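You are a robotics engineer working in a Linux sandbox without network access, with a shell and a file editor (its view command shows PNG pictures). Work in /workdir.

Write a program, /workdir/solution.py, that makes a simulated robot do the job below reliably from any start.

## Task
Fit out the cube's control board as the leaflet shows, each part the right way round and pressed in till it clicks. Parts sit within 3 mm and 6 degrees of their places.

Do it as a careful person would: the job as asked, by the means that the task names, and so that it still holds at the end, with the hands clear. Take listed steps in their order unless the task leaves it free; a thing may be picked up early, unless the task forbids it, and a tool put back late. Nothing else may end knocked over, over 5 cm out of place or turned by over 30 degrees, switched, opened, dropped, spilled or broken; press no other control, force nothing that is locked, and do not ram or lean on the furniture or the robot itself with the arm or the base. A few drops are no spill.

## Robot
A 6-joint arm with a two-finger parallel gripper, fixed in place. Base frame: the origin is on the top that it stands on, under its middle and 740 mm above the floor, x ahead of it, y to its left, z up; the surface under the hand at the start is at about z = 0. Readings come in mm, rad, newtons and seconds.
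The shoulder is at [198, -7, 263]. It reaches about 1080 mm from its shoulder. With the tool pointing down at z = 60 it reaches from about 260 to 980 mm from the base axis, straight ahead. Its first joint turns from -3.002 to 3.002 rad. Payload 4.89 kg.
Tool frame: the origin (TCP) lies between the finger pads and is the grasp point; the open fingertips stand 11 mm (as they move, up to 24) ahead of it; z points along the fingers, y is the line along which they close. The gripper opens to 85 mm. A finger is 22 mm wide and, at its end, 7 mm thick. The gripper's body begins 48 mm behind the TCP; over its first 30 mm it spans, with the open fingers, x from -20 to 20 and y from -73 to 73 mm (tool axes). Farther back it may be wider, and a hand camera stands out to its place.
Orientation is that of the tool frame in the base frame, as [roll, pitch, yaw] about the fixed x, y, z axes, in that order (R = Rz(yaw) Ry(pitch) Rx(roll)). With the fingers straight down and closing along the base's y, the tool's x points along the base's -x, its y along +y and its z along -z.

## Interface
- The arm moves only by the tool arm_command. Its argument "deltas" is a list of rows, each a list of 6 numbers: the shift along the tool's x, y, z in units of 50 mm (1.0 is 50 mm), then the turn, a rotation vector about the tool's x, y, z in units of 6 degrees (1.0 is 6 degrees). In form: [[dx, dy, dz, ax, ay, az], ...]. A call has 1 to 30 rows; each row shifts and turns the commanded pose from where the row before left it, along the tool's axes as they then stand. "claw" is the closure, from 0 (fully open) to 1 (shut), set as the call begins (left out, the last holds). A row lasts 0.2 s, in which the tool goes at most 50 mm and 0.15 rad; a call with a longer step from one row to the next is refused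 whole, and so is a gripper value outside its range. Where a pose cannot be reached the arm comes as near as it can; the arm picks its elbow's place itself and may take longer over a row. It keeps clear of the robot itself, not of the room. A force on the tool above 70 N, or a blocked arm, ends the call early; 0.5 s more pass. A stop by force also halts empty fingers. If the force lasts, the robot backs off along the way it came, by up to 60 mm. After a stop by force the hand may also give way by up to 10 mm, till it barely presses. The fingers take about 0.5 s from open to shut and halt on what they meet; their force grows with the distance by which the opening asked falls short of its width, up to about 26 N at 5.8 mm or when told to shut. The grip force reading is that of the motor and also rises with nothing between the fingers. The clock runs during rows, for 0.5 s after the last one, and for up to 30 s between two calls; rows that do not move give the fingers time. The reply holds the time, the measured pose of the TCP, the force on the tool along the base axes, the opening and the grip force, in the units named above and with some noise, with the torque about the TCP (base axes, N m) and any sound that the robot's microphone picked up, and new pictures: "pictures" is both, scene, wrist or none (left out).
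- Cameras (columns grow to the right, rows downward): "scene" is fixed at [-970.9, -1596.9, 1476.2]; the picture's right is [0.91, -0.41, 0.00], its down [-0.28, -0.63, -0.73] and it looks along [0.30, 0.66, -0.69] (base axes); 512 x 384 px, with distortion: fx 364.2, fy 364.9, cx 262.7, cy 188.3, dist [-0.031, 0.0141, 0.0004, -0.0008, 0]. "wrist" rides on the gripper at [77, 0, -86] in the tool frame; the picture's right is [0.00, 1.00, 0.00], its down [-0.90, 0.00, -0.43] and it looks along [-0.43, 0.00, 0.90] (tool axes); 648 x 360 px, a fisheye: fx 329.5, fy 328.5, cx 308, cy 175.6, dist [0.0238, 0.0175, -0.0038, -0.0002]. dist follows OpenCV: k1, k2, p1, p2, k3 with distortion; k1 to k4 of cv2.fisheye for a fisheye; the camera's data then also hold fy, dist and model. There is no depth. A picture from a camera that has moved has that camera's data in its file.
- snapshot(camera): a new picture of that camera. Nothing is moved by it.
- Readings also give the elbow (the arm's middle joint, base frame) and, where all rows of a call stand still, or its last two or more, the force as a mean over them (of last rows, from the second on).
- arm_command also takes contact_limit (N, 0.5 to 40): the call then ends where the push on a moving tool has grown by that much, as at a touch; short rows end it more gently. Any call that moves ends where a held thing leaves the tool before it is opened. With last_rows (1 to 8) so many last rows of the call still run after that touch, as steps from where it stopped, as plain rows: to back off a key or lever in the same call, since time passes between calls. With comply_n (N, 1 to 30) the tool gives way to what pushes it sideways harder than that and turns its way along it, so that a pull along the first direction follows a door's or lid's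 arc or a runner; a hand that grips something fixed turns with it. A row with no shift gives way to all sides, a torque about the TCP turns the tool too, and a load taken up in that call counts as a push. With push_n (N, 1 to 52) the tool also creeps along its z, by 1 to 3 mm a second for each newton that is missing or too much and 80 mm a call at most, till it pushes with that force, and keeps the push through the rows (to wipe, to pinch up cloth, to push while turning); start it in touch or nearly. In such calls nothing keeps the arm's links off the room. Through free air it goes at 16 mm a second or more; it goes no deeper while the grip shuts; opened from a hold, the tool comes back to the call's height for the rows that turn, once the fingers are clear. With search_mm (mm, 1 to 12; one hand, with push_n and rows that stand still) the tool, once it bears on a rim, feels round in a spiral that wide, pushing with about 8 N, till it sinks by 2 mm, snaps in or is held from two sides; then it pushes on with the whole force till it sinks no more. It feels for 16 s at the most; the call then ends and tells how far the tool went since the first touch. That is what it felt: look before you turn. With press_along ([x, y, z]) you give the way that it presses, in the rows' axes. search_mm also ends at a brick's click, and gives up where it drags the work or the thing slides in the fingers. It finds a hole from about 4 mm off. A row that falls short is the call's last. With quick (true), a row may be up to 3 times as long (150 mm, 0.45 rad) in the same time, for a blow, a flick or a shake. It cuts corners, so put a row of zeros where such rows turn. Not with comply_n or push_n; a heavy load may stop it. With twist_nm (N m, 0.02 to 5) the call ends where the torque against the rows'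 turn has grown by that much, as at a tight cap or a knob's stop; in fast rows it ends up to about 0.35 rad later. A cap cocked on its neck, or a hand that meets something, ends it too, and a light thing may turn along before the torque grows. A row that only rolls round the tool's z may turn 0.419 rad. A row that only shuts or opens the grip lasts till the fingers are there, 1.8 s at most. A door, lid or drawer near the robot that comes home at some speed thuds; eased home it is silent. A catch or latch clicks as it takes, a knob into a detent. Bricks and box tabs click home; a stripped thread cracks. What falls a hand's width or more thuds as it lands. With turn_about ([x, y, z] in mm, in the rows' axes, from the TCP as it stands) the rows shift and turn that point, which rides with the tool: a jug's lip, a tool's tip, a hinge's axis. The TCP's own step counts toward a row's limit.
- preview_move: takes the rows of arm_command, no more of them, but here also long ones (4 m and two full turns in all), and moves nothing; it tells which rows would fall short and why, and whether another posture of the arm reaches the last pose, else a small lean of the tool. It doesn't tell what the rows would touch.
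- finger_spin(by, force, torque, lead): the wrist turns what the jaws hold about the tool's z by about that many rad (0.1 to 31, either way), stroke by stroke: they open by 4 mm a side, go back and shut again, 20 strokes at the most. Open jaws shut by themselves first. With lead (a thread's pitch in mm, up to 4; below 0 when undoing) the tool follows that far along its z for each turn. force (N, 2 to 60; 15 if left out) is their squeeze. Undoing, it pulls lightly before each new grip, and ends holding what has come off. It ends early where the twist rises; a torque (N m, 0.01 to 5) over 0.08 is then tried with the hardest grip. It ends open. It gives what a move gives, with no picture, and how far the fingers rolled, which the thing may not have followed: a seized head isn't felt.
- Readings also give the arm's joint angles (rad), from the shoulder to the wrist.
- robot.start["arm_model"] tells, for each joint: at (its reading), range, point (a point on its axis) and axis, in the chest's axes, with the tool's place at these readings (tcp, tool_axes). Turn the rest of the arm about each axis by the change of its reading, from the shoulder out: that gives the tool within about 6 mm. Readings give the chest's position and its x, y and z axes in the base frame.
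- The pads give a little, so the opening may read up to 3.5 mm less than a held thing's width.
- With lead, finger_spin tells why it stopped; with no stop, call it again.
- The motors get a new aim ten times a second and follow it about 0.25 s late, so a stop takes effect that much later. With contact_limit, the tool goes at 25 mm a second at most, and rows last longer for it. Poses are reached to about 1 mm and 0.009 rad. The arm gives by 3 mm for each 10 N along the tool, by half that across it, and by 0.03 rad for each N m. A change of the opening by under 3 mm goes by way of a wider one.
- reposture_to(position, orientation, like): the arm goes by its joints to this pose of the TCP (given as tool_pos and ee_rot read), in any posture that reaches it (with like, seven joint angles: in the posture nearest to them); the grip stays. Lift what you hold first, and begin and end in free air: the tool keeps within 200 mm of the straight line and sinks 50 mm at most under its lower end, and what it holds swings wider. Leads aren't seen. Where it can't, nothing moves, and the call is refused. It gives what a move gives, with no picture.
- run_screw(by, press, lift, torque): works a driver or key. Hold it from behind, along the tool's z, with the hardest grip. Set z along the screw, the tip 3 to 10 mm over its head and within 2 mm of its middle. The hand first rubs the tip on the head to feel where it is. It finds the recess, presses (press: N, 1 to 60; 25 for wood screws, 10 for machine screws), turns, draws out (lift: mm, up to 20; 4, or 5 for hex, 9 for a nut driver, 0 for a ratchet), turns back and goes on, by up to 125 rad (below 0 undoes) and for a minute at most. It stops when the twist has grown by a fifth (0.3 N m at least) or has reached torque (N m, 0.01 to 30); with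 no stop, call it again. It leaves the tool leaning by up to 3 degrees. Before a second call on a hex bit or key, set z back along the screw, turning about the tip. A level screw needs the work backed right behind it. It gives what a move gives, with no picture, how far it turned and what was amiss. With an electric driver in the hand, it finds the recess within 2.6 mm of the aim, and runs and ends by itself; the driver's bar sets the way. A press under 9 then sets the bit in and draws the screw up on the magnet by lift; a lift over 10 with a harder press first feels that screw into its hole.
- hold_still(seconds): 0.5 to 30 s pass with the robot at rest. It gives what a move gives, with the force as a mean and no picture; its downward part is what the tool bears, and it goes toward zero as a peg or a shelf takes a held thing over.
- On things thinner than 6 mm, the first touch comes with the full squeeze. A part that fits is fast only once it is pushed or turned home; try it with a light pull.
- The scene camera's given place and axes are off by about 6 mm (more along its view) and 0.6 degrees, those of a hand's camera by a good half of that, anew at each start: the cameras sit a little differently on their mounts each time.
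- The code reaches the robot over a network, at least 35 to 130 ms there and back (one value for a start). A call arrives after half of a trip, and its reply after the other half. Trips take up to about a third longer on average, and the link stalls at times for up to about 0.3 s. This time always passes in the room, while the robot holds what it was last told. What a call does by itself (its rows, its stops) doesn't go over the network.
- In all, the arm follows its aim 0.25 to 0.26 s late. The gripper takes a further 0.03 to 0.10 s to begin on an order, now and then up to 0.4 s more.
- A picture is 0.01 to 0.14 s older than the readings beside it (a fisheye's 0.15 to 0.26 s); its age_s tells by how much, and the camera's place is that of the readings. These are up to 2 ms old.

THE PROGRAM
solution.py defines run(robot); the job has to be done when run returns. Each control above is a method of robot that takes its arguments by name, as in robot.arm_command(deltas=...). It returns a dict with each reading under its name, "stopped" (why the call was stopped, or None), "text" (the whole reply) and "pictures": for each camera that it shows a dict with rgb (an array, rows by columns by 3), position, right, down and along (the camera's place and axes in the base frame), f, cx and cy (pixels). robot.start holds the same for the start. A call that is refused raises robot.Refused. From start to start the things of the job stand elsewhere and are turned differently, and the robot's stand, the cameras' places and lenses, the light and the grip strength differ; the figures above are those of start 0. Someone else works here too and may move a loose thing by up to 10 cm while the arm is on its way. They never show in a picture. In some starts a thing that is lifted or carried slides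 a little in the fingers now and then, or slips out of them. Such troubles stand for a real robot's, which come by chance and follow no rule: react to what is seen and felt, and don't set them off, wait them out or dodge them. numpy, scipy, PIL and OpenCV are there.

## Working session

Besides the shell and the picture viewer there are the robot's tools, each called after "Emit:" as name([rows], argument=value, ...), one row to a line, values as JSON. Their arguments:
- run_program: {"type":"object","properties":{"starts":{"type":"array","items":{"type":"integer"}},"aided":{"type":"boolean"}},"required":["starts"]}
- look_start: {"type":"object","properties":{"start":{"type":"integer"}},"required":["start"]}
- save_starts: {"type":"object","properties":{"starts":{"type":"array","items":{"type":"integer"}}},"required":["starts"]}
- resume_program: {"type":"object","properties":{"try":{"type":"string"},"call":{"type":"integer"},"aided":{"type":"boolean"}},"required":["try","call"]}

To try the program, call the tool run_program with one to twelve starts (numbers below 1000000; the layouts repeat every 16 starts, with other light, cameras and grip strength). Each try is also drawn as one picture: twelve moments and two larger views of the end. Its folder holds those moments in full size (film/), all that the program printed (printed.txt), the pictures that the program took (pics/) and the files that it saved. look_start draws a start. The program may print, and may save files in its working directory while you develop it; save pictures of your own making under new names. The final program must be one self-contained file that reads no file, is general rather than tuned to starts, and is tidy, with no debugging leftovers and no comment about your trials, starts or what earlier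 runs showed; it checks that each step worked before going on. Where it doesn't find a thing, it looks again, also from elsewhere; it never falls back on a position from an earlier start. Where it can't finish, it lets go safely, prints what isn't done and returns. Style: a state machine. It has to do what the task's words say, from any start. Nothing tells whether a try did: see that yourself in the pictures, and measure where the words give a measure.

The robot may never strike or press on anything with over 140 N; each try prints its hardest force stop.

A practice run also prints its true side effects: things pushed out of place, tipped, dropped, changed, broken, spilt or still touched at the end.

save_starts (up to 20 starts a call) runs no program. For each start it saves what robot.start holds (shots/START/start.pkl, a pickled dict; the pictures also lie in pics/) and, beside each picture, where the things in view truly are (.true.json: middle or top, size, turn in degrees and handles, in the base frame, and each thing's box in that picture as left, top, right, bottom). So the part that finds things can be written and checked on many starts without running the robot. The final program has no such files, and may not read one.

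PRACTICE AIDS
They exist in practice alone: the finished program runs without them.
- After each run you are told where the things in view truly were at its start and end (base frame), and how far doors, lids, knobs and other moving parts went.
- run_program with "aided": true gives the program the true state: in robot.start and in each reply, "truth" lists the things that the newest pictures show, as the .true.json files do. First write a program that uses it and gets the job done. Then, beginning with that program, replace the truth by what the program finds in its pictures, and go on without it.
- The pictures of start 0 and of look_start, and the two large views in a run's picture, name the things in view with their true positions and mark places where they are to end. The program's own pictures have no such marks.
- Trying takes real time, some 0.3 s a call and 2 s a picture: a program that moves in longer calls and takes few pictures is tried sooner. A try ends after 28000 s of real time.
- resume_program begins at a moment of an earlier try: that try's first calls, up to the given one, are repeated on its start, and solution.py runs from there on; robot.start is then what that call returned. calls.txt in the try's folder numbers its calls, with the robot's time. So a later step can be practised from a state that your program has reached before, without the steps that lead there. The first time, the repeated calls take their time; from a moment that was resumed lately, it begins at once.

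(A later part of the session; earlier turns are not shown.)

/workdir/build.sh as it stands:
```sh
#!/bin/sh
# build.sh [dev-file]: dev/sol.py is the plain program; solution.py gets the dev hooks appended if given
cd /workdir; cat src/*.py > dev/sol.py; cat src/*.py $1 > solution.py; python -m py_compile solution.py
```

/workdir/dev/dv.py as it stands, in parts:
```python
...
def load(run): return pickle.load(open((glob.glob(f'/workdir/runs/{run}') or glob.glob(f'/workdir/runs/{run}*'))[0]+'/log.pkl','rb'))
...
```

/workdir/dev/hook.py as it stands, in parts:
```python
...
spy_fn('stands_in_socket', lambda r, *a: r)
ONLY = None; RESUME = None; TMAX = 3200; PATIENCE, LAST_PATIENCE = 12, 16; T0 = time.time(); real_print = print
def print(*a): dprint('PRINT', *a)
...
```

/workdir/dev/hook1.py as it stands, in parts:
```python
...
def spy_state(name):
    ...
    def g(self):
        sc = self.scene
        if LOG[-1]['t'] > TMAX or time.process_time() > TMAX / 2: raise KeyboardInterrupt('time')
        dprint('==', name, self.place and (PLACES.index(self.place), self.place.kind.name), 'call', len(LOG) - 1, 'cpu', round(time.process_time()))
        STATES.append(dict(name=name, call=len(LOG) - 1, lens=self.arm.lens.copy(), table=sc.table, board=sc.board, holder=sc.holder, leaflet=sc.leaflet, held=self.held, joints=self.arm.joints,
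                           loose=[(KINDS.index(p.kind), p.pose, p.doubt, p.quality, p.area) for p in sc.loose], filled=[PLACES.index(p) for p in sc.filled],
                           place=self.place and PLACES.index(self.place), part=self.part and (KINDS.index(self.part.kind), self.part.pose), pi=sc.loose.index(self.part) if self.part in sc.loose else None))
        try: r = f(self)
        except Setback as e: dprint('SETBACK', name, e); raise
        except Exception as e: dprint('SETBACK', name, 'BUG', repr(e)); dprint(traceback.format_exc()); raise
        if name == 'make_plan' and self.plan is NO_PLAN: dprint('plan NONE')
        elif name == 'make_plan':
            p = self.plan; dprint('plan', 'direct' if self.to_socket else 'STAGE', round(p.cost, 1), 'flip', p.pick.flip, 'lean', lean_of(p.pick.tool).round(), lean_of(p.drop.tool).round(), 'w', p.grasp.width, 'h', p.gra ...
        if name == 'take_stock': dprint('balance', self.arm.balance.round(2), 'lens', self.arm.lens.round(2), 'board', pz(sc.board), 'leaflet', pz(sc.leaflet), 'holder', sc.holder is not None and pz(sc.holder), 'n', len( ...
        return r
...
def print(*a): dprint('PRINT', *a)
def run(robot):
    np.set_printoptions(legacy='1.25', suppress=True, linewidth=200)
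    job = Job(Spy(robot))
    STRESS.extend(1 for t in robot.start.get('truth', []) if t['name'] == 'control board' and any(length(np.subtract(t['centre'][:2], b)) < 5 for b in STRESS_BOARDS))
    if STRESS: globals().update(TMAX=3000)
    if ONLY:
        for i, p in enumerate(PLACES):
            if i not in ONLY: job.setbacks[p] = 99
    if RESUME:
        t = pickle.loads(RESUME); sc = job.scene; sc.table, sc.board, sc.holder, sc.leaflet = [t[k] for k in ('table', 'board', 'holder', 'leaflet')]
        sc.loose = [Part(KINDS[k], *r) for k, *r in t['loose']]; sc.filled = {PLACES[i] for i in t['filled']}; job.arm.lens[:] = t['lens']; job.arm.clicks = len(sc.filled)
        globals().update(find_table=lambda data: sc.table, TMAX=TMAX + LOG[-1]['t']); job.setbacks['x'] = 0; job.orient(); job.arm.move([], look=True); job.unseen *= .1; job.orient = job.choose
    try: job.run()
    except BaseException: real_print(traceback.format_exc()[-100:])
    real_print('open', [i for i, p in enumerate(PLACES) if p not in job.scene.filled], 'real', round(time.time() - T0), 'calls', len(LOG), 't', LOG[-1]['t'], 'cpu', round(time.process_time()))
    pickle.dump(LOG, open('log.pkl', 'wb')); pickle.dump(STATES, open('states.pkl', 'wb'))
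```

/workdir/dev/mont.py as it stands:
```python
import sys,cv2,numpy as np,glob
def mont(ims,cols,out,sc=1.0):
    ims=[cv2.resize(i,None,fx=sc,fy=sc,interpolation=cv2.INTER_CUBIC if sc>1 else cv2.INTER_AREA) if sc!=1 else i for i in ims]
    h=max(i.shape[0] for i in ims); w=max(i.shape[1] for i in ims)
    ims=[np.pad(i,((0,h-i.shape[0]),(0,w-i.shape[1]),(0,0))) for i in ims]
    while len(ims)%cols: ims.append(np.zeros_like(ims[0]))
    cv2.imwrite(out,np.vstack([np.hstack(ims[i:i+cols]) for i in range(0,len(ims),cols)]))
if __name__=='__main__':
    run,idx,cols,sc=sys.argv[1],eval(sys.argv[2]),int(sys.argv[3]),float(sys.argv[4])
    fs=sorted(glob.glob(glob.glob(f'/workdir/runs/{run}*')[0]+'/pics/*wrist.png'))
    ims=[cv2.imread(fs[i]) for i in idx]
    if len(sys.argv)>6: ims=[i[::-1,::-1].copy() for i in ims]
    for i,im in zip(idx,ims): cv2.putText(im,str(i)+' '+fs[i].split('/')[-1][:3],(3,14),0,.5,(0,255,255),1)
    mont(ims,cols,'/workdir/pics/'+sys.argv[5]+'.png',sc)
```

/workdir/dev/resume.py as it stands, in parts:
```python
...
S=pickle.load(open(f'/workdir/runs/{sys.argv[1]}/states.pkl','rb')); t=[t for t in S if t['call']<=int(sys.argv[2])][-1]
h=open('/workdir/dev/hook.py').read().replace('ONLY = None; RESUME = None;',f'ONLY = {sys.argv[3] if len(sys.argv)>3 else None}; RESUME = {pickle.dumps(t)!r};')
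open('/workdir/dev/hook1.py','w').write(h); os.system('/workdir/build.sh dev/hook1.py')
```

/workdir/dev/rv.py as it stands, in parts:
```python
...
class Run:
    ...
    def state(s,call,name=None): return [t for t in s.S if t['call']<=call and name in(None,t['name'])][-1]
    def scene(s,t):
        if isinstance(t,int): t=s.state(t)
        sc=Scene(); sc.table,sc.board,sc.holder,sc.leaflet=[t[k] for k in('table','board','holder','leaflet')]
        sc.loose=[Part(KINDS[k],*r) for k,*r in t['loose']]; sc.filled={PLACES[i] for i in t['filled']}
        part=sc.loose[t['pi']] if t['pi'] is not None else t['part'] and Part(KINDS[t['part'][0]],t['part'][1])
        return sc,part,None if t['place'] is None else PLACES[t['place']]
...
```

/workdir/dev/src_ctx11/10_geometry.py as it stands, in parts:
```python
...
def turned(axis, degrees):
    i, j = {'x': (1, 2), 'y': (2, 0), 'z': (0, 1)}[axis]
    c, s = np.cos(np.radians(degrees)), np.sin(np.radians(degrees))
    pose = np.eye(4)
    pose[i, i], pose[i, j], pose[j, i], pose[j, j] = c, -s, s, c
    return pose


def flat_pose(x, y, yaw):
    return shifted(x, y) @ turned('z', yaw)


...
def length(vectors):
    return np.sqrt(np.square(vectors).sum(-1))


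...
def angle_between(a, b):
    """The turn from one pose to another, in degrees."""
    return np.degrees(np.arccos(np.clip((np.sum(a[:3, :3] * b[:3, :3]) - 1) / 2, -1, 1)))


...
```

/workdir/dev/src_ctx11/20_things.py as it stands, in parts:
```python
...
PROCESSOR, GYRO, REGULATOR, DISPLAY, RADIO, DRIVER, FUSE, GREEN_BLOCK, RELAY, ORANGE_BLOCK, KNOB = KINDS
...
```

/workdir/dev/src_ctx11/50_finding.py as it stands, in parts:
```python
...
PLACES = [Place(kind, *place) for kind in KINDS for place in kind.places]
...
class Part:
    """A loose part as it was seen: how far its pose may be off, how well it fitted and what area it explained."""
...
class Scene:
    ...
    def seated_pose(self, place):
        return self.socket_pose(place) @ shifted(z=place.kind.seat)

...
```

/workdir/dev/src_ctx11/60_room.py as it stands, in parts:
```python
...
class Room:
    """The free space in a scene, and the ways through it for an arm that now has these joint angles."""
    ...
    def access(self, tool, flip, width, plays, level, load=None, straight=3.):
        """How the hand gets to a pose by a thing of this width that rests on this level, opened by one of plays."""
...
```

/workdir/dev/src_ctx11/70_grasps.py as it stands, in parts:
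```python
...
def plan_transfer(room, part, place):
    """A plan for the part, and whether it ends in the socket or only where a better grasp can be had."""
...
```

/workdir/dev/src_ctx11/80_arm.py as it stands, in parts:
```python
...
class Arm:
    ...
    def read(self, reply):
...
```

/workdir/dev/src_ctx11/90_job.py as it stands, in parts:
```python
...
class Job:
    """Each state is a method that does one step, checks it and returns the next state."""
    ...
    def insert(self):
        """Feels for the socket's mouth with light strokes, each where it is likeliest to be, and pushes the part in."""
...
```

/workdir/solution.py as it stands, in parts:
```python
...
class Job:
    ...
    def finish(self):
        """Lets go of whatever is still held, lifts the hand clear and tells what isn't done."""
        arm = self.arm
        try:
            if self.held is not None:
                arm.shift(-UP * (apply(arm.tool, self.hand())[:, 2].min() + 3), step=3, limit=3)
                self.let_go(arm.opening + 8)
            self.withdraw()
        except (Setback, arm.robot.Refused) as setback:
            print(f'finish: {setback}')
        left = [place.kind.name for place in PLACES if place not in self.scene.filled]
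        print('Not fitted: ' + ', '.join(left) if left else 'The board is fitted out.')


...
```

View /workdir/pics/a.png

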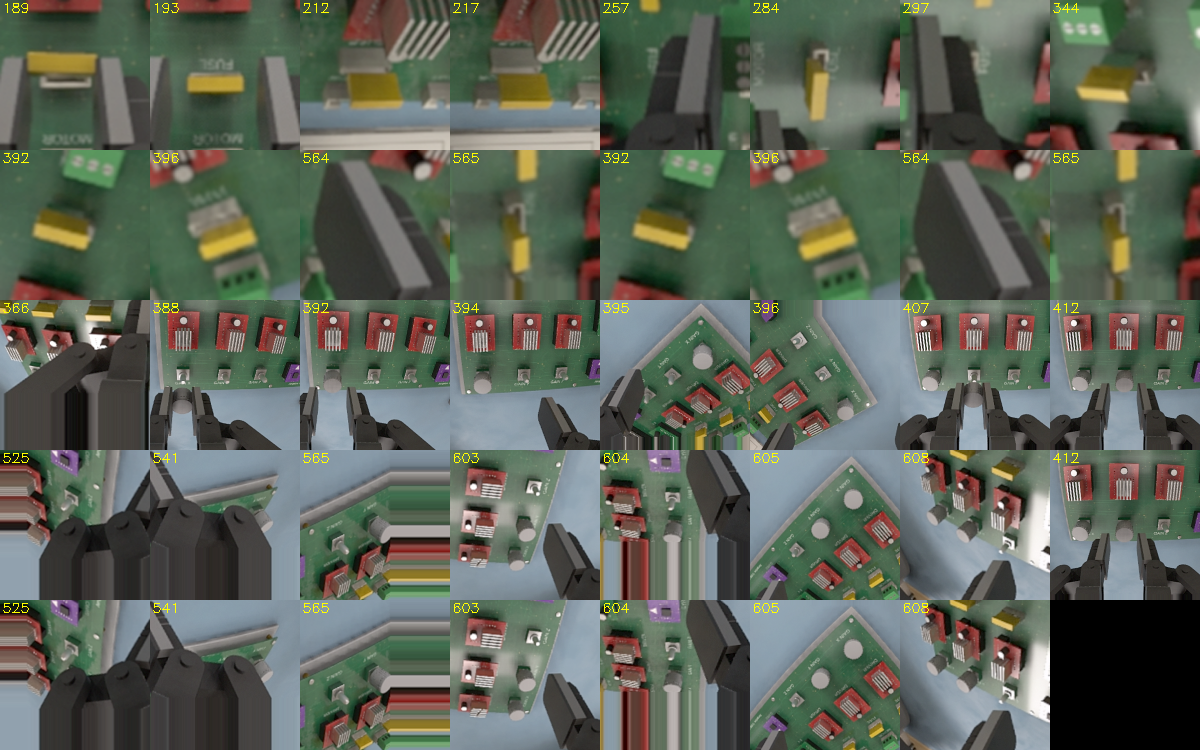

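```bash
cd /workdir; python - <<'E'
import sys,glob,json,cv2,numpy as np
sys.path.insert(0,'/workdir/dev')
from mont import mont
out=[];txt=[]
for f in sorted(glob.glob(f'/workdir/runs/055_start4029/pics/*wrist.png'),key=lambda f:int(f.split('/')[-1].split('_')[0])):
    n=int(f.split('/')[-1].split('_')[0])
    if n<366: continue
    d=json.load(open(f[:-3]+'json')); p,a=np.array(d['position']),np.array(d['along']); q=p-a*p[2]/a[2]
    txt.append(f"{n}:({q[0]:.0f},{q[1]:.0f})z{p[2]:.0f}")
    im=cv2.resize(cv2.imread(f),(260,144),interpolation=cv2.INTER_AREA); im=(255*(im/255.)**.7).astype(np.uint8); cv2.putText(im,str(n),(2,12),0,.45,(0,255,255)); out.append(im)
print(len(out),' '.join(txt[:50]))
mont(out[:30],5,'/workdir/pics/a.png')
E
sed -n 168,182p runs/055_start4012/calls.txt | tr '\n' ';'
```

```text
56 366:(583,-66)z174 371:(802,-406)z160 372:(796,-410)z163 380:(662,-358)z220 381:(898,-385)z198 382:(913,-398)z158 388:(388,-49)z160 392:(388,-49)z159 394:(393,-45)z187 395:(392,-44)z182 396:(394,-43)z187 401:(490,-272)z159 402:(494,-260)z164 407:(424,-77)z164 412:(424,-78)z164 417:(704,-360)z168 418:(689,-362)z170 419:(695,-369)z171 426:(687,-355)z169 427:(685,-352)z170 428:(693,-352)z170 434:(682,-338)z171 435:(685,-358)z170 436:(686,-361)z168 443:(674,-338)z170 444:(686,-356)z170 446:(691,-345)z170 452:(681,-338)z170 453:(679,-349)z170 454:(688,-354)z170 461:(673,-345)z169 462:(670,-331)z169 463:(680,-328)z168 466:(645,-299)z195 478:(457,-347)z160 485:(454,-282)z159 492:(453,-302)z160 498:(461,-292)z161 504:(464,-310)z161 513:(471,-314)z159 519:(470,-310)z160 525:(468,-313)z161 534:(472,-302)z160 541:(449,-312)z160 548:(457,-310)z160 557:(457,-294)z160 564:(494,-245)z160 565:(490,-279)z159 572:(502,-276)z159 578:(494,-276)z161
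168 542.2 s arm_command;169 544.6 s arm_command;170 545.4 s arm_command;171 546.5 s arm_command;172 547.9 s arm_command;173 554.8 s arm_command;174 559.8 s arm_command;175 561.9 s arm_command;176 565.1 s arm_command;177 566.3 s arm_command;178 567.9 s arm_command;179 571.3 s arm_command;180 572.0 s arm_command;181 574.1 s arm_command;182 576.6 s arm_command;
```

View /workdir/pics/a.png

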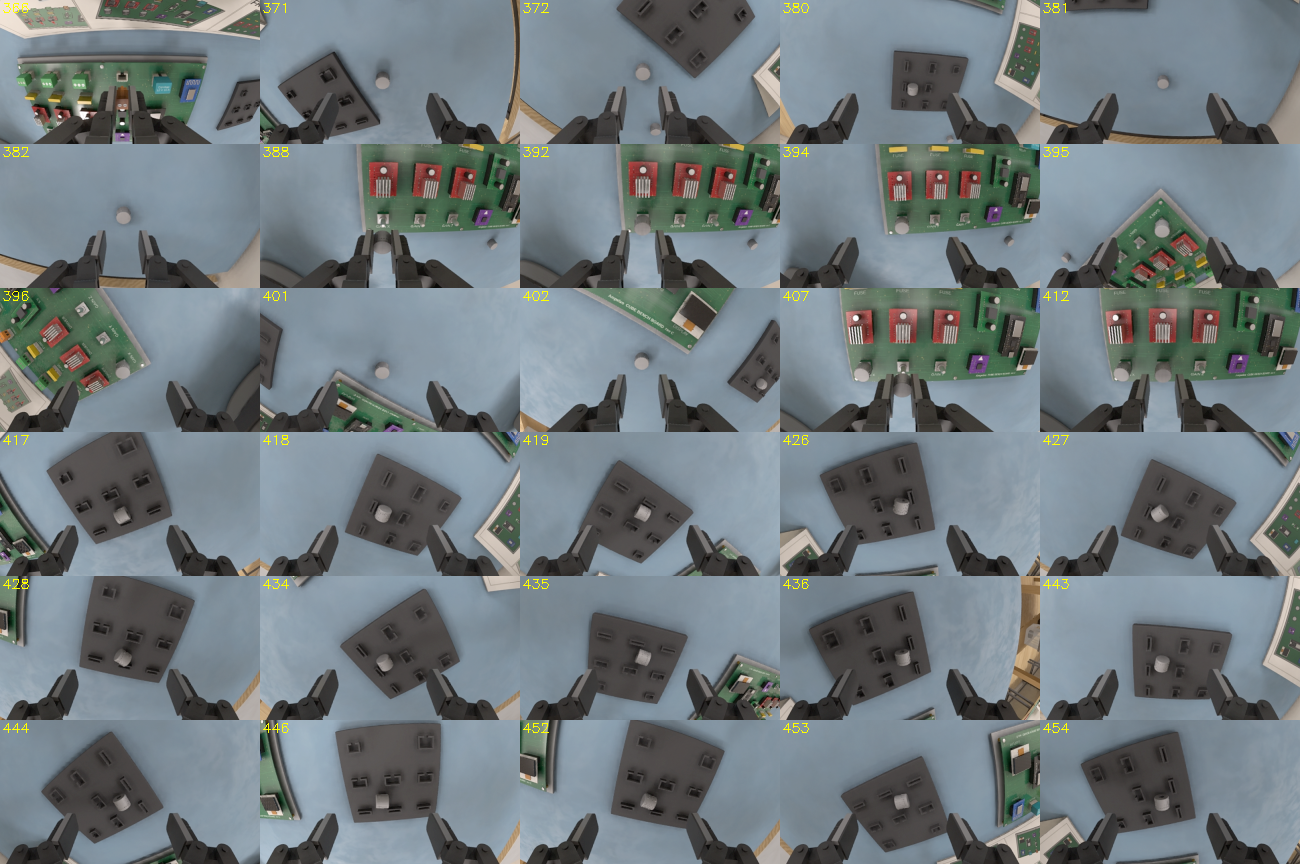

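```bash
cd /workdir; python - <<'E'
import sys,glob,json,cv2,numpy as np
sys.path.insert(0,'/workdir/dev')
from mont import mont
out=[]
for f in sorted(glob.glob(f'/workdir/runs/055_start4029/pics/*wrist.png'),key=lambda f:int(f.split('/')[-1].split('_')[0])):
    n=int(f.split('/')[-1].split('_')[0])
    if not 461<=n<603: continue
    im=cv2.resize(cv2.imread(f)[110:310,208:408],(150,150),interpolation=cv2.INTER_AREA); im=(255*(im/255.)**.7).astype(np.uint8); cv2.putText(im,str(n),(2,12),0,.45,(0,255,255)); out.append(im)
mont(out,8,'/workdir/pics/a.png')
E
sed -n 408,470p runs/055_start4029/calls.txt | awk '{printf "%s:%.0f ", $1, $2-p; p=$2}'; grep -n -B1 -A22 "^def locate_part" src/50_finding.py | cut -d- -f2- ; grep -n -A14 "^def best_match" src/50_finding.py | cut -d- -f2-; grep -n -A12 "^def between_pads" src/*.py | cut -d- -f3-
```

```text
408:1355 409:6 410:9 411:26 412:2 413:11 414:1 415:1 416:1 417:2 418:7 419:6 420:2 421:4 422:1 423:1 424:5 425:11 426:3 427:6 428:2 429:2 430:1 431:4 432:13 433:3 434:3 435:1 436:1 437:6 438:10 439:3 440:2 441:1 442:1 443:2 444:14 445:3 446:2 447:1 448:2 449:4 450:14 451:6 452:2 453:3 454:2 455:1 456:1 457:6 458:11 459:3 460:2 461:1 462:1 463:3 464:12 465:3 466:3 467:1 468:1 469:4 470:14 
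479:def locate_part(scene, part, pictures):
    """How a part really lies, by close pictures of where it is thought to be."""
    kind = part.kind
    guesses = guess_poses(scene, kind, pictures[-1], part.middle, 12, 3, part)
    if len(pictures) > 1:
        guesses = guess_poses(scene, kind, pictures[-2], part.middle, 12, 2, part) + guesses
    found = best_match(scene, kind, pictures, distinct(kind, guesses, 5, 3, 20), part)
    found = best_match(scene, kind, pictures, [found.pose, found.pose @ turned('z', 180)], part)
    if len(pictures) > 1 and not scene.lies_free(found, part):
        guesses = guess_tumbled(scene, part, found.middle, pictures, 5) + [found.pose, part.pose]
        tumbled = best_match(scene, kind, pictures, distinct(kind, guesses, 7, 2, 12), part, ANYHOW)
        tumbled = best_match(scene, kind, pictures, [tumbled.pose, tumbled.pose @ turned('z', 180)], part, ANYHOW)
        if not same_pose(kind, tumbled.pose, found.pose, 1, 5):
            found = tumbled
    lead = {RELAY: relay_lead, REGULATOR: regulator_lead}.get(kind)
    if lead and found.pose[2, 2] > .8 and sum(lead(found.pose, picture) for picture in pictures) < 0:
        found.pose = found.pose @ turned('z', 180)
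    turns = [turned('z', yaw) for yaw in range(360)] if kind.body.round else kind.turns
    found.pose = min((found.pose @ turn for turn in turns), key=lambda pose: angle_between(pose, part.pose))
    return found


def between_pads(kind, held):
435:def best_match(scene, kind, pictures, poses, without=None, play=ON_LEVEL):
    """Fits each of the poses to the pictures and returns the one that explains them best."""
    shape, middle = kind.shape, apply(poses[0], kind.shape.middle)
    patches = [Patch(picture, middle, shape.radius + 8, max(length(middle - picture.eye) / 750, shape.radius / 100))
               for picture in pictures]
    evidences = [Evidence(patch, scene.explained(patch, without)) for patch in patches]
    matches = []
    for pose in poses:
        for _ in range(1 if play is ON_LEVEL else 3):
            pose = refine(shape, pose, patches, play)
        areas, qualities = zip(*(evidence.judge(shape, pose) for evidence in evidences))
        matches.append(Part(kind, pose, doubt_from(pictures[-1], middle), np.mean(qualities), np.mean(areas)))
    return max(matches, key=lambda match: (match.area * (1 + .12 * min(match.pose[2, 2], 0))
                                           - .6 * misfit(shape, match.pose, patches) / len(patches)))

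src/50_finding.py:501:def between_pads(kind, held):
    """A part's pose in the tool frame once the fingers have squared and centred it."""
    centre = apply(held, kind.shape.corners[0].mean(0))
    closing = unit(held[1, :3] * (1, 1, 0)) if kind.body.round else held[1, :3].round()
    return twisted(centre * (1, 0, 1), np.cross(held[:3, :3] @ closing, (0, 1, 0))) @ shifted(*-centre) @ held


def slide_in_hand(kind, held, picture):
    """How far a part has slid down in the fingers since it was held like this; it can't be seen from straight above."""
    pose = picture.tool @ held
    patches = [fine_patch(picture, kind.shape, pose)]
    slides = np.arange(0, 7.1, .5) if patches[0].axes[2, 2] > -.9 else [0]
    return min(slides, key=lambda slide: misfit(kind.shape, shifted(z=-slide) @ pose, patches) * (1 + .035 * slide))
```

View /workdir/pics/a.png

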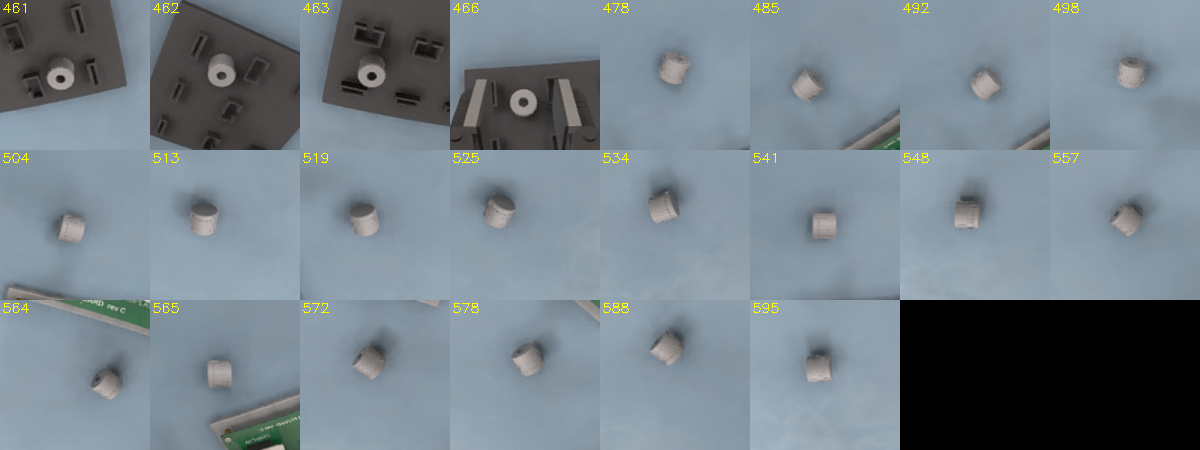

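```bash
cd /workdir/dev; python - <<'E'
import sys
sys.path.insert(0,'/workdir/dev'); from ed import F
with F('50') as f:
    f.r("""    found.pose = min((found.pose @ turn for turn in turns), key=lambda pose: angle_between(pose, part.pose))
""","""    if kind.body.round and abs(found.pose[2, 2]) < .95:  # on its side: one of the axes along which it is grasped is kept level
        turns = [turn for turn in turns if abs(found.pose @ turn)[2, :2].min() < .01]
    found.pose = min((found.pose @ turn for turn in turns), key=lambda pose: angle_between(pose, part.pose))
""")
with F('90') as f:
    f.r("""@ access.tool], step=1.2, limit=force)""","""@ access.tool], step=1.2, limit=np.clip(HARDEST_PRESS - arm.force[2], 2, force))""")
    f.r("""STIFFNESS = 2.7  # N for each mm that the arm gives
""","""STIFFNESS = 2.7  # N for each mm that the arm gives
HARDEST_PRESS = 55.  # N
""")
    f.r("""        if not arm.latched and not -2.5 < height < .7:
""","""        clicked_before = arm.clicks > len(self.scene.filled) or self.inspections
        if not arm.latched and not (clicked_before and -2.5 < height < .7):
""")
E
cat > t_k.py <<'E'
from rv import *
R=Run('052_start1007')
t=R.state(53,'make_plan'); sc,part,place=R.scene(t)
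room=Room(sc,np.delete(R.L[53]['joint angles'],2),part); place=PLACES[-1]
side=[r for r in KNOB.rests if abs(r[2,2])<.1][0]
for roll in (0,8,40):
    pose=flat_pose(-20,-460,37)@side@turned('z',roll)
    turns=[turned('z',y) for y in range(360)]; turns=[turn for turn in turns if abs(pose @ turn)[2, :2].min() < .01]
    fixed=min((pose@t for t in turns),key=lambda p:angle_between(p,pose))
    print(roll,len(turns),'as found',plan_transfer(room,Part(KNOB,pose),place)[0].cost,'levelled',plan_transfer(room,Part(KNOB,fixed),place)[0].cost)
E
timeout 300 python t_k.py; cd ..; awk 'length>140' src/*.py
python - <<'E'
h=open('/workdir/dev/hook.py').read().replace('ONLY = None;','ONLY = [9];').replace("    try: job.run()","""    job.scene.filled = set(PLACES[:9]); job.arm.clicks = 9; real_stock = Job.take_stock
    def take_stock(self):
        real_stock(self); self.place = PLACES[9]; self.part = Part(FUSE, self.scene.seated_pose(self.place))
        self.scene.loose = [p for p in self.scene.loose if length(p.middle - self.part.middle) > 20]
        return self.press
    Job.take_stock = take_stock
    try: job.run()""")
open('/workdir/dev/hook1.py','w').write(h)
E
./build.sh dev/hook1.py; sed -n 172,190p runs/055_start4012/calls.txt | awk '{printf "%s:%.1f ", $1, $2-p; p=$2}'; ls runs/055_start4012/pics | grep wrist.png | sort -n | awk -F_ '$1>170&&$1<215{printf "%s ",$1}'; tail -1 runs/055_start4012/calls.txt; ls runs/055_start4012/pics | sort -n | tail -1
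```

```text
0 4 as found 5.7745897946462375 levelled 5.7745897946462375
8 4 as found inf levelled 5.7745897946462375
40 4 as found inf levelled 5.7745897946462375
172:547.9 173:6.9 174:5.0 175:2.1 176:3.2 177:1.2 178:1.6 179:3.4 180:0.7 181:2.1 182:2.5 183:0.9 184:5.5 185:13.2 186:4.2 187:1.4 188:1.2 189:1.4 190:6.8 179 181 189 193 202 205 212 524 1609.2 s arm_command
577_wrist.png
```

```bash
cd /workdir; sed -n 140,200p runs/055_start4012/calls.txt | awk '{printf "%s:%.1f ", $1, $2-p; p=$2}'; echo; ls runs/055_start4012/pics | grep wrist.png | sort -n | awk -F_ '$1>140&&$1<225{printf "%s ",$1}'; echo; grep -h -A14 "== insert (9" runs/052_start1008/dev.txt | cut -c1-60 | head -24
```

```text
140:444.6 141:1.0 142:6.7 143:6.3 144:3.4 145:7.9 146:3.2 147:3.6 148:2.8 149:0.8 150:1.5 151:1.3 152:6.8 153:4.4 154:2.2 155:4.0 156:1.0 157:1.6 158:4.4 159:1.0 160:2.9 161:1.7 162:2.4 163:3.0 164:0.9 165:6.4 166:8.0 167:4.6 168:3.8 169:2.4 170:0.8 171:1.1 172:1.4 173:6.9 174:5.0 175:2.1 176:3.2 177:1.2 178:1.6 179:3.4 180:0.7 181:2.1 182:2.5 183:0.9 184:5.5 185:13.2 186:4.2 187:1.4 188:1.2 189:1.4 190:6.8 191:5.6 192:2.3 193:3.7 194:1.2 195:1.3 196:2.4 197:11.3 198:2.5 199:3.9 200:1.4 
146 152 156 164 170 179 181 189 193 202 205 212 217 223 224 
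== insert (9, 'fuse') call 177 cpu 102
    178 615.5 5 L6 [313.2, -404.0, 56.5] [-0.1, -0.2, -0.2] 
    179 618.7 15 L8 [314.9, -403.7, 48.2] [1.2, 0.0, 0.7] w 
== release (9, 'fuse') call 179 cpu 102
    180 619.9 2  [314.9, -403.7, 48.3] [-0.06, 0.25, -0.15] 
    181 621.6 5  [314.7, -403.6, 79.0] [-0.17, -0.3, 0.01] w
   stands_in_socket True
== press (9, 'fuse') call 181 cpu 102
    182 625.0 13  [337.2, -403.7, 76.4] [-0.4, 0.3, 0.5] w 0
    183 626.1 2 L6 [337.1, -404.1, 71.1] [0.7, 0.2, -0.2] w 
    184 628.0 11 L3 [336.5, -404.3, 65.5] [-0.1, -0.3, 0.3] 
    185 630.5 9 L12 [336.6, -404.5, 61.1] [-0.6, 0.9, 0.7] w
    186 631.5 2  [336.8, -403.4, 76.0] [0.8, 0.2, 0.5] w 0.0
PRINT The fuse is in.
== choose (9, 'fuse') call 186 cpu 102
```

```bash
cd /workdir; python - <<'E'
import sys,glob,json,cv2,numpy as np
sys.path.insert(0,'/workdir/dev')
from mont import mont
out=[]
x,y=np.meshgrid(np.arange(-140,-12,.4),np.arange(78,10,-.4)); c,s=np.cos(np.radians(-46.2)),np.sin(np.radians(-46.2))
P=np.dstack([539.3+c*x-s*y,-118+s*x+c*y,0*x+30])
for f in sorted(glob.glob(f'/workdir/runs/055_start4012/pics/*wrist.png'),key=lambda f:int(f.split('/')[-1].split('_')[0])):
    n=int(f.split('/')[-1].split('_')[0]); d=json.load(open(f[:-3]+'json'))
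    Q=(P-d['position'])@np.array([d['right'],d['down'],d['along']]).T; K=np.array([[d['f'],0,d['cx']],[0,d['fy'],d['cy']],[0,0,1.]])
    if n<193 or np.linalg.norm(Q[100,160])>300 or Q[100,160,2]<0: continue
    uv=cv2.fisheye.projectPoints(Q.reshape(1,-1,3),np.zeros(3),np.zeros(3),K,np.array(d['dist'],float))[0].reshape(*x.shape,2).astype('f4')
    if not(0<uv[100,160,0]<648 and 0<uv[100,160,1]<360): continue
    im=cv2.remap(cv2.imread(f),uv,None,cv2.INTER_CUBIC); im=(255*(im/255.)**.7).astype(np.uint8); cv2.putText(im,str(n),(2,12),0,.45,(0,255,255)); out.append(im)
mont(out[:16],4,'/workdir/pics/a.png')
E
```

```text
(no output)
```

View /workdir/pics/a.png

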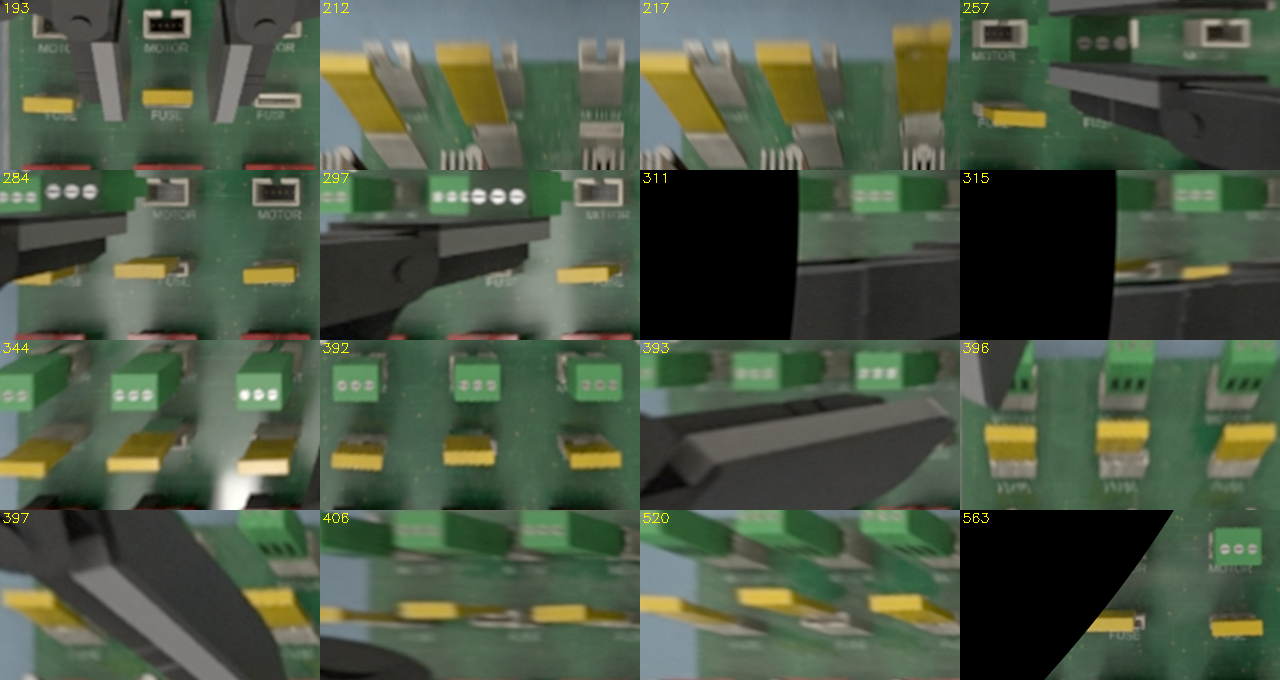

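Emit:
resume_program(try="055_start4012", call=164)

```text
start 4012: the program ran to its end; ended at 519 s after 1 calls; force stops 0; side effects: none; picture: runs/056_start4012/film.png
truly, at the start (base frame, mm): control board middle [540.0, -118.0, 19.0], turned -46.0 degrees; black processor module middle [323.0, 51.0, 7.0], turned 147.0 degrees; green regulator module middle [287.0, -100.0, 11.0], turned -101.0 degrees; purple gyro module middle [363.0, 123.0, 7.0], turned 105.0 degrees; blue radio module middle [445.0, 118.0, 7.0], turned 22.0 degrees; white display module middle [459.0, -284.0, 8.0], turned -42.0 degrees; red driver module middle [536.0, 272.0, 13.0], turned -89.0 degrees; red driver module middle [442.0, 246.0, 13.0], turned 15.0 degrees; red driver module middle [331.0, 168.0, 13.0], turned -11.0 degrees; yellow fuse middle [413.0, -231.0, 2.0], turned -151.0 degrees; green terminal block middle [555.0, -357.0, 12.0], turned 138.0 degrees; green terminal block middle [750.0, -221.0, 7.0], turned 74.0 degrees; orange terminal block middle [528.0, -401.0, 7.0], turned -2.0 degrees; teal relay middle [789.0, -434.0, 13.0], turned 127.0 degrees
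truly, at the end (base frame, mm): control board middle [539.0, -119.0, 19.0], turned -46.0 degrees; black processor module middle [579.0, -180.0, 24.0], turned -46.0 degrees; green regulator module middle [564.0, -126.0, 28.0], turned -46.0 degrees; purple gyro module middle [516.0, -172.0, 23.0], turned -46.0 degrees; blue radio module middle [657.0, -174.0, 24.0], turned -46.0 degrees; white display module middle [588.0, -238.0, 24.0], turned -47.0 degrees; red driver module middle [481.0, -69.0, 29.0], turned -47.0 degrees; red driver module middle [449.0, -36.0, 29.0], turned -47.0 degrees; red driver module middle [513.0, -103.0, 29.0], turned -47.0 degrees; yellow fuse middle [873.0, -343.0, 2.0], turned -92.0 degrees; yellow fuse middle [513.0, -35.0, 27.0], turned -46.0 degrees; yellow fuse middle [481.0, -6.0, 27.0], turned 131.0 degrees; green terminal block middle [866.0, -180.0, 7.0], turned -126.0 degrees; green terminal block middle [750.0, -221.0, 7.0], turned 74.0 degrees; teal relay middle [789.0, -434.0, 13.0], turned 127.0 degrees; grey knob middle [717.0, -121.0, 8.0], turned -11.0 degrees
                                            ^^^^^^^^^^^^^^^^^^^^^^^^^^^^^^^
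KeyboardInterrupt: time

open [9, 10, 11, 12, 13, 14, 15, 16, 17, 18] real 2071 calls 1 t 519.4 cpu 1600
```

```bash
cd /workdir; sed -n '/== press/,$p' runs/056_start4012/dev.txt | cut -c1-110 | head -60
```

```text
(no output)
```

```bash
cd /workdir; wc -l runs/056_start4012/dev.txt; head -14 runs/056_start4012/dev.txt | cut -c1-150; tail -3 runs/056_start4012/dev.txt | cut -c1-150; grep -n -A16 "^def find_table" src/50_finding.py | cut -c1-150
```

```text
68007206 runs/056_start4012/dev.txt
    0 519.4 0  [511.7, -37.9, 73.7] [0.7, -0.2, 0.1] w 0.1    
== orient None call 0 cpu 1
== survey None call 0 cpu 1
SETBACK survey BUG ValueError('matmul: Input operand 0 does not have enough dimensions (has 0, gufunc core with signature (n?,k),(k,m?)->(n?,m?) requi
Traceback (most recent call last):
  File "solution.py", line 2403, in g
    try: r = f(self)
             ~^^^^^^
  File "solution.py", line 1999, in survey
    self.withdraw()
    ~~~~~~~~~~~~~^^
  File "solution.py", line 1920, in withdraw
    rise = (trail[0] - self.arm.tool)[2, 3] if trail else self.room().floor - apply(self.arm.tool, self.hand())[:, 2].min()
                                                          ~~~~~~~~~^^
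ValueError: matmul: Input operand 0 does not have enough dimensions (has 0, gufunc core with signature (n?,k),(k,m?)->(n?,m?) requires 1)

PRINT finish: matmul: Input operand 0 does not have enough dimensions (has 0, gufunc core with signature (n?,k),(k,m?)->(n?,m?) requires 1)
148:def find_table(data):
149-    """The table's rough pose in a picture of the fixed camera, with its y axis toward the wall."""
150-    points = square((0, 0), 1600, 10, 0)
151-    seen = (points - data['position']) @ np.c_[data['right'], data['down'], data['along']]
152-    slopes = seen[..., :2] / np.maximum(seen[..., 2:], 1)
153-    stretch = np.polyval([data['dist'][1], data['dist'][0], 1], length(slopes) ** 2)[..., None]
154-    pixels = slopes * stretch * (data['f'], data['fy']) + (data['cx'], data['cy'])
155-    colours = blur(data['rgb'] + F32(3), .8)
156-    blueness = np.log(colours[..., 2] / colours[..., 0])
157-    blueness = cv2.remap(blueness - np.percentile(blueness, 75), pixels.astype(F32), None, cv2.INTER_LINEAR)  # against the walls
158-    pose, score = best_placement(np.clip((blueness - .16) / .14, 0, 1) * (blueness < 1.2), points, TABLE_PATTERN, range(180))
159-    if score > .3:
160-        return pose @ turned('z', 0 if pose[:3, 1] @ pose[:3, 3] > 0 else 180)
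161-
162-
163-def colour_balance(picture, points):
164-    """The gains that give the table its usual colour; it is bluer than what hides some of these points of it."""
```

```bash
cd /workdir; rm -f runs/056_start4012/dev.txt runs/056_start4012/*.pkl; python - <<'E'
import sys
sys.path.insert(0,'/workdir/dev'); from ed import F
with F('90') as f:
    f.r("except (Setback, arm.robot.Refused) as setback:","except Exception as setback:  # the job ends here, whatever went wrong")
h=open('/workdir/dev/hook.py').read().replace('ONLY = None;','ONLY = [9];').replace("or time.process_time() > TMAX / 2","or time.time() - T0 > 420").replace("    try: job.run()","""    job.arm.clicks = 9; real_stock = Job.take_stock; Job.inspect = lambda self: self.finish
    def take_stock(self):
        self.scene.filled = set(PLACES[:9]); real_stock(self); self.place = PLACES[9]; self.part = Part(FUSE, self.scene.seated_pose(self.place))
        self.scene.loose = [p for p in self.scene.loose if p.kind is not FUSE]
        return self.press
    Job.take_stock = take_stock
    try: job.run()""")
open('/workdir/dev/hook1.py','w').write(h)
E
./build.sh dev/hook1.py; grep -c "T0 > 420" solution.py; df -h /workdir | tail -1
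```

```text
1
/dev/vda        252G  8.9G   73G  11% /
```

Emit:
resume_program(try="055_start4012", call=164)

```text
start 4012: the program ran to its end; ended at 524 s after 2 calls; force stops 0; side effects: none; picture: runs/057_start4012/film.png
truly, at the start (base frame, mm): control board middle [540.0, -118.0, 19.0], turned -46.0 degrees; black processor module middle [323.0, 51.0, 7.0], turned 147.0 degrees; green regulator module middle [287.0, -100.0, 11.0], turned -101.0 degrees; purple gyro module middle [363.0, 123.0, 7.0], turned 105.0 degrees; blue radio module middle [445.0, 118.0, 7.0], turned 22.0 degrees; white display module middle [459.0, -284.0, 8.0], turned -42.0 degrees; red driver module middle [536.0, 272.0, 13.0], turned -89.0 degrees; red driver module middle [442.0, 246.0, 13.0], turned 15.0 degrees; red driver module middle [331.0, 168.0, 13.0], turned -11.0 degrees; yellow fuse middle [413.0, -231.0, 2.0], turned -151.0 degrees; green terminal block middle [555.0, -357.0, 12.0], turned 138.0 degrees; green terminal block middle [750.0, -221.0, 7.0], turned 74.0 degrees; orange terminal block middle [528.0, -401.0, 7.0], turned -2.0 degrees; teal relay middle [789.0, -434.0, 13.0], turned 127.0 degrees
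truly, at the end (base frame, mm): control board middle [539.0, -119.0, 19.0], turned -46.0 degrees; black processor module middle [579.0, -180.0, 24.0], turned -46.0 degrees; green regulator module middle [564.0, -126.0, 28.0], turned -46.0 degrees; purple gyro module middle [516.0, -172.0, 23.0], turned -46.0 degrees; blue radio module middle [657.0, -174.0, 24.0], turned -46.0 degrees; white display module middle [588.0, -238.0, 24.0], turned -47.0 degrees; red driver module middle [481.0, -69.0, 29.0], turned -47.0 degrees; red driver module middle [449.0, -36.0, 29.0], turned -47.0 degrees; red driver module middle [513.0, -103.0, 29.0], turned -47.0 degrees; yellow fuse middle [873.0, -343.0, 2.0], turned -92.0 degrees; yellow fuse middle [513.0, -35.0, 27.0], turned -46.0 degrees; yellow fuse middle [481.0, -6.0, 27.0], turned 131.0 degrees; green terminal block middle [555.0, -357.0, 12.0], turned 138.0 degrees; green terminal block middle [866.0, -180.0, 7.0], turned -126.0 degrees; green terminal block middle [750.0, -221.0, 7.0], turned 74.0 degrees; orange terminal block middle [528.0, -401.0, 7.0], turned -2.0 degrees
open [0, 1, 2, 3, 4, 5, 6, 7, 8, 9, 10, 11, 12, 13, 14, 15, 16, 17, 18] real 9 calls 2 t 523.5 cpu 4
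```

```bash
cd /workdir; sed -n '/== press/,$p' runs/057_start4012/dev.txt | grep -E "locate_part|^plan|SETBACK|PRINT|snap|L[1-3]0|nudge" | cut -c1-110 | head -30
```

```text
(no output)
```

```bash
cd /workdir; head -12 runs/057_start4012/dev.txt | cut -c1-130; grep SETBACK runs/057_start4012/dev.txt | sort | uniq -c | cut -c1-130; for d in runs/*_start{12,28,1004,1020,1036,1052,1068,2012}; do [ -f $d/states.pkl ] && echo $d; done | tail -3
```

```text
    0 519.4 0  [511.7, -37.9, 73.7] [0.7, -0.2, 0.1] w 0.1    
== orient None call 0 cpu 0
== survey None call 0 cpu 1
    1 523.5 13  [511.2, -38.5, 314.4] [0.4, -0.8, -0.4] w 0.1    
SETBACK survey BUG AttributeError("'Arm' object has no attribute 'picture'")
Traceback (most recent call last):
  File "solution.py", line 2403, in g
    try: r = f(self)
             ~^^^^^^
  File "solution.py", line 2000, in survey
    scene, picture = self.scene, self.overview()
                                 ~~~~~~~~~~~~~^^
runs/028_start28
runs/034_start1052
runs/035_start1052
```

```bash
cd /workdir; sed -i 's/    job.arm.clicks = 9; real_stock/    job.arm.move([], look=True); job.arm.clicks = 9; real_stock/' dev/hook1.py; ./build.sh dev/hook1.py; grep -c "look=True); job.arm.clicks = 9" solution.py
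```

```text
1
```

Emit:
resume_program(try="055_start4012", call=164)

```text
start 4012: the program ran to its end; ended at 884 s after 51 calls; force stops 0; side effects: none; picture: runs/058_start4012/film.png
truly, at the start (base frame, mm): control board middle [540.0, -118.0, 19.0], turned -46.0 degrees; black processor module middle [323.0, 51.0, 7.0], turned 147.0 degrees; green regulator module middle [287.0, -100.0, 11.0], turned -101.0 degrees; purple gyro module middle [363.0, 123.0, 7.0], turned 105.0 degrees; blue radio module middle [445.0, 118.0, 7.0], turned 22.0 degrees; white display module middle [459.0, -284.0, 8.0], turned -42.0 degrees; red driver module middle [536.0, 272.0, 13.0], turned -89.0 degrees; red driver module middle [442.0, 246.0, 13.0], turned 15.0 degrees; red driver module middle [331.0, 168.0, 13.0], turned -11.0 degrees; yellow fuse middle [413.0, -231.0, 2.0], turned -151.0 degrees; green terminal block middle [555.0, -357.0, 12.0], turned 138.0 degrees; green terminal block middle [750.0, -221.0, 7.0], turned 74.0 degrees; orange terminal block middle [528.0, -401.0, 7.0], turned -2.0 degrees; teal relay middle [789.0, -434.0, 13.0], turned 127.0 degrees
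truly, at the end (base frame, mm): control board middle [539.0, -119.0, 19.0], turned -46.0 degrees; black processor module middle [579.0, -180.0, 24.0], turned -46.0 degrees; green regulator module middle [564.0, -126.0, 28.0], turned -46.0 degrees; purple gyro module middle [516.0, -172.0, 23.0], turned -46.0 degrees; blue radio module middle [657.0, -174.0, 24.0], turned -46.0 degrees; white display module middle [588.0, -238.0, 24.0], turned -47.0 degrees; red driver module middle [481.0, -69.0, 29.0], turned -47.0 degrees; red driver module middle [449.0, -36.0, 29.0], turned -47.0 degrees; red driver module middle [513.0, -103.0, 29.0], turned -47.0 degrees; yellow fuse middle [873.0, -343.0, 2.0], turned -92.0 degrees; yellow fuse middle [513.0, -35.0, 27.0], turned -46.0 degrees; yellow fuse middle [481.0, -6.0, 27.0], turned 131.0 degrees; green terminal block middle [866.0, -180.0, 7.0], turned -126.0 degrees; green terminal block middle [750.0, -221.0, 7.0], turned 74.0 degrees; teal relay middle [789.0, -434.0, 13.0], turned 127.0 degrees; grey knob middle [717.0, -121.0, 8.0], turned -11.0 degrees
                                            ^^^^^^^^^^^^^^^^^^^^^^^^^^^^^^^
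KeyboardInterrupt: time

open [0, 1, 2, 3, 4, 5, 6, 7, 8, 9, 10, 11, 12, 13, 14, 15, 16, 17, 18] real 453 calls 51 t 883.8 cpu 210
```

```bash
cd /workdir; sed -n '/== press/,$p' runs/058_start4012/dev.txt | grep -E "locate_part|^plan|SETBACK|PRINT|snap|L[1-3]0|nudge" | cut -c1-110 | head -30
```

```text
(no output)
```

```bash
cd /workdir; grep -E "SETBACK|^== " runs/058_start4012/dev.txt | cut -d' ' -f1,2,3,4,5,6,7,8,9,10 | sed 's/call.*//' | sort | uniq -c | cut -c1-120
python - <<'E'
import pickle,sys
sys.path.insert(0,'/workdir/dev')
t=pickle.load(open('/workdir/runs/035_start1052/states.pkl','rb'))[-1]
t=dict(t,loose=[],filled=list(range(9)),lens=0*t['lens']); print(t['board'][:3,3])
h=open('/workdir/dev/hook.py').read().replace('ONLY = None; RESUME = None;',f'ONLY = [9]; RESUME = {pickle.dumps(t)!r};').replace("or time.process_time() > TMAX / 2","or time.time() - T0 > 360").replace("    try: job.run()","""    Job.inspect = lambda self: self.finish; job.stage = job.calibrate
    def take_stock(self):
        self.stage = self.choose; self.place = PLACES[9]; self.part = Part(FUSE, self.scene.seated_pose(self.place))
        return self.press
    Job.take_stock = take_stock
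    try: job.run()""")
open('/workdir/dev/hook1.py','w').write(h)
E
./build.sh dev/hook1.py; grep -n -A22 "^def calibrate_lens" src/50_finding.py | cut -d- -f2- | cut -c1-140; sed -n 280,286p src/50_finding.py
```

```text
      9 == calibrate None 
      1 == orient None 
      8 == recover None 
      4 == survey None 
      9 SETBACK calibrate the views of the board do not agree
[ 538.51617936 -118.14309121    0.        ]
318:def calibrate_lens(scene, pictures):
    """Sets the lens by close pictures of the board. Returns the board's exact pose, or None if they don't agree."""
    boards, lens, share = [find_board(picture, scene.board)[0] for picture in pictures], pictures[0].lens, 0
    for _ in range(8):
        sightings = [sight_landmarks(scene, picture, board, rough=share < .9) for picture, board in zip(pictures, boards)]
        if sum(map(len, sightings)) < 12:
            break
        before = lens.copy()
        board, share = solve_board(pictures, sightings, boards[-1], calibrate=True)
        if share > .85 and abs(lens - before).max() < .1:
            return board
        boards = [board] * len(pictures)
    lens[:] = 0


def track_board(scene, picture, board, hidden=None, rough=False):
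    """The exact pose of a board that is about here, or None if the picture doesn't show it so."""
    for roughly in (True, True, False) if rough else (False,):
        sightings = sight_landmarks(scene, picture, board, roughly, 19 if rough else 8, hidden)
        if len(sightings) < 2:
            return None
        board, share = solve_board([picture], [sightings], board)
    return board if share > .6 else None


def sight_landmarks(scene, picture, board, rough, most=19, hidden=None):
    """The nearest landmarks in view, as rows of (point on the board, pixel, how clearly it shows)."""
    rows, eye = [], picture.eye
    for shape, pose in sorted((landmark(scene, place, board) for place in PLACES), key=lambda mark: length(mark[1][:3, 3] - eye)):
        line = apply(pose, shape.middle) - eye
```

Emit:
resume_program(try="055_start4012", call=164)

```text
start 4012: the program ran to its end; ended at 653 s after 37 calls; force stops 0; side effects: none; picture: runs/059_start4012/film.png
truly, at the start (base frame, mm): control board middle [540.0, -118.0, 19.0], turned -46.0 degrees; black processor module middle [323.0, 51.0, 7.0], turned 147.0 degrees; green regulator module middle [287.0, -100.0, 11.0], turned -101.0 degrees; purple gyro module middle [363.0, 123.0, 7.0], turned 105.0 degrees; blue radio module middle [445.0, 118.0, 7.0], turned 22.0 degrees; white display module middle [459.0, -284.0, 8.0], turned -42.0 degrees; red driver module middle [536.0, 272.0, 13.0], turned -89.0 degrees; red driver module middle [442.0, 246.0, 13.0], turned 15.0 degrees; red driver module middle [331.0, 168.0, 13.0], turned -11.0 degrees; yellow fuse middle [413.0, -231.0, 2.0], turned -151.0 degrees; green terminal block middle [555.0, -357.0, 12.0], turned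 138.0 degrees; green terminal block middle [750.0, -221.0, 7.0], turned 74.0 degrees; orange terminal block middle [528.0, -401.0, 7.0], turned -2.0 degrees; teal relay middle [789.0, -434.0, 13.0], turned 127.0 degrees
truly, at the end (base frame, mm): control board middle [539.0, -119.0, 19.0], turned -46.0 degrees; black processor module middle [579.0, -180.0, 24.0], turned -46.0 degrees; green regulator module middle [564.0, -126.0, 28.0], turned -46.0 degrees; purple gyro module middle [516.0, -172.0, 23.0], turned -46.0 degrees; blue radio module middle [657.0, -174.0, 24.0], turned -46.0 degrees; white display module middle [588.0, -238.0, 24.0], turned -47.0 degrees; red driver module middle [481.0, -69.0, 29.0], turned -47.0 degrees; red driver module middle [449.0, -36.0, 29.0], turned -47.0 degrees; red driver module middle [513.0, -103.0, 29.0], turned -47.0 degrees; yellow fuse middle [513.0, -39.0, 27.0], turned -46.0 degrees; yellow fuse middle [481.0, -6.0, 27.0], turned 131.0 degrees; green terminal block middle [555.0, -357.0, 12.0], turned 138.0 degrees; green terminal block middle [750.0, -221.0, 7.0], turned 74.0 degrees; orange terminal block middle [528.0, -401.0, 7.0], turned -2.0 degrees; teal relay middle [789.0, -434.0, 13.0], turned 127.0 degrees; grey knob middle [717.0, -121.0, 8.0], turned -11.0 degrees
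open [10, 11, 12, 13, 14, 15, 16, 17, 18] real 166 calls 37 t 653.4 cpu 43
```

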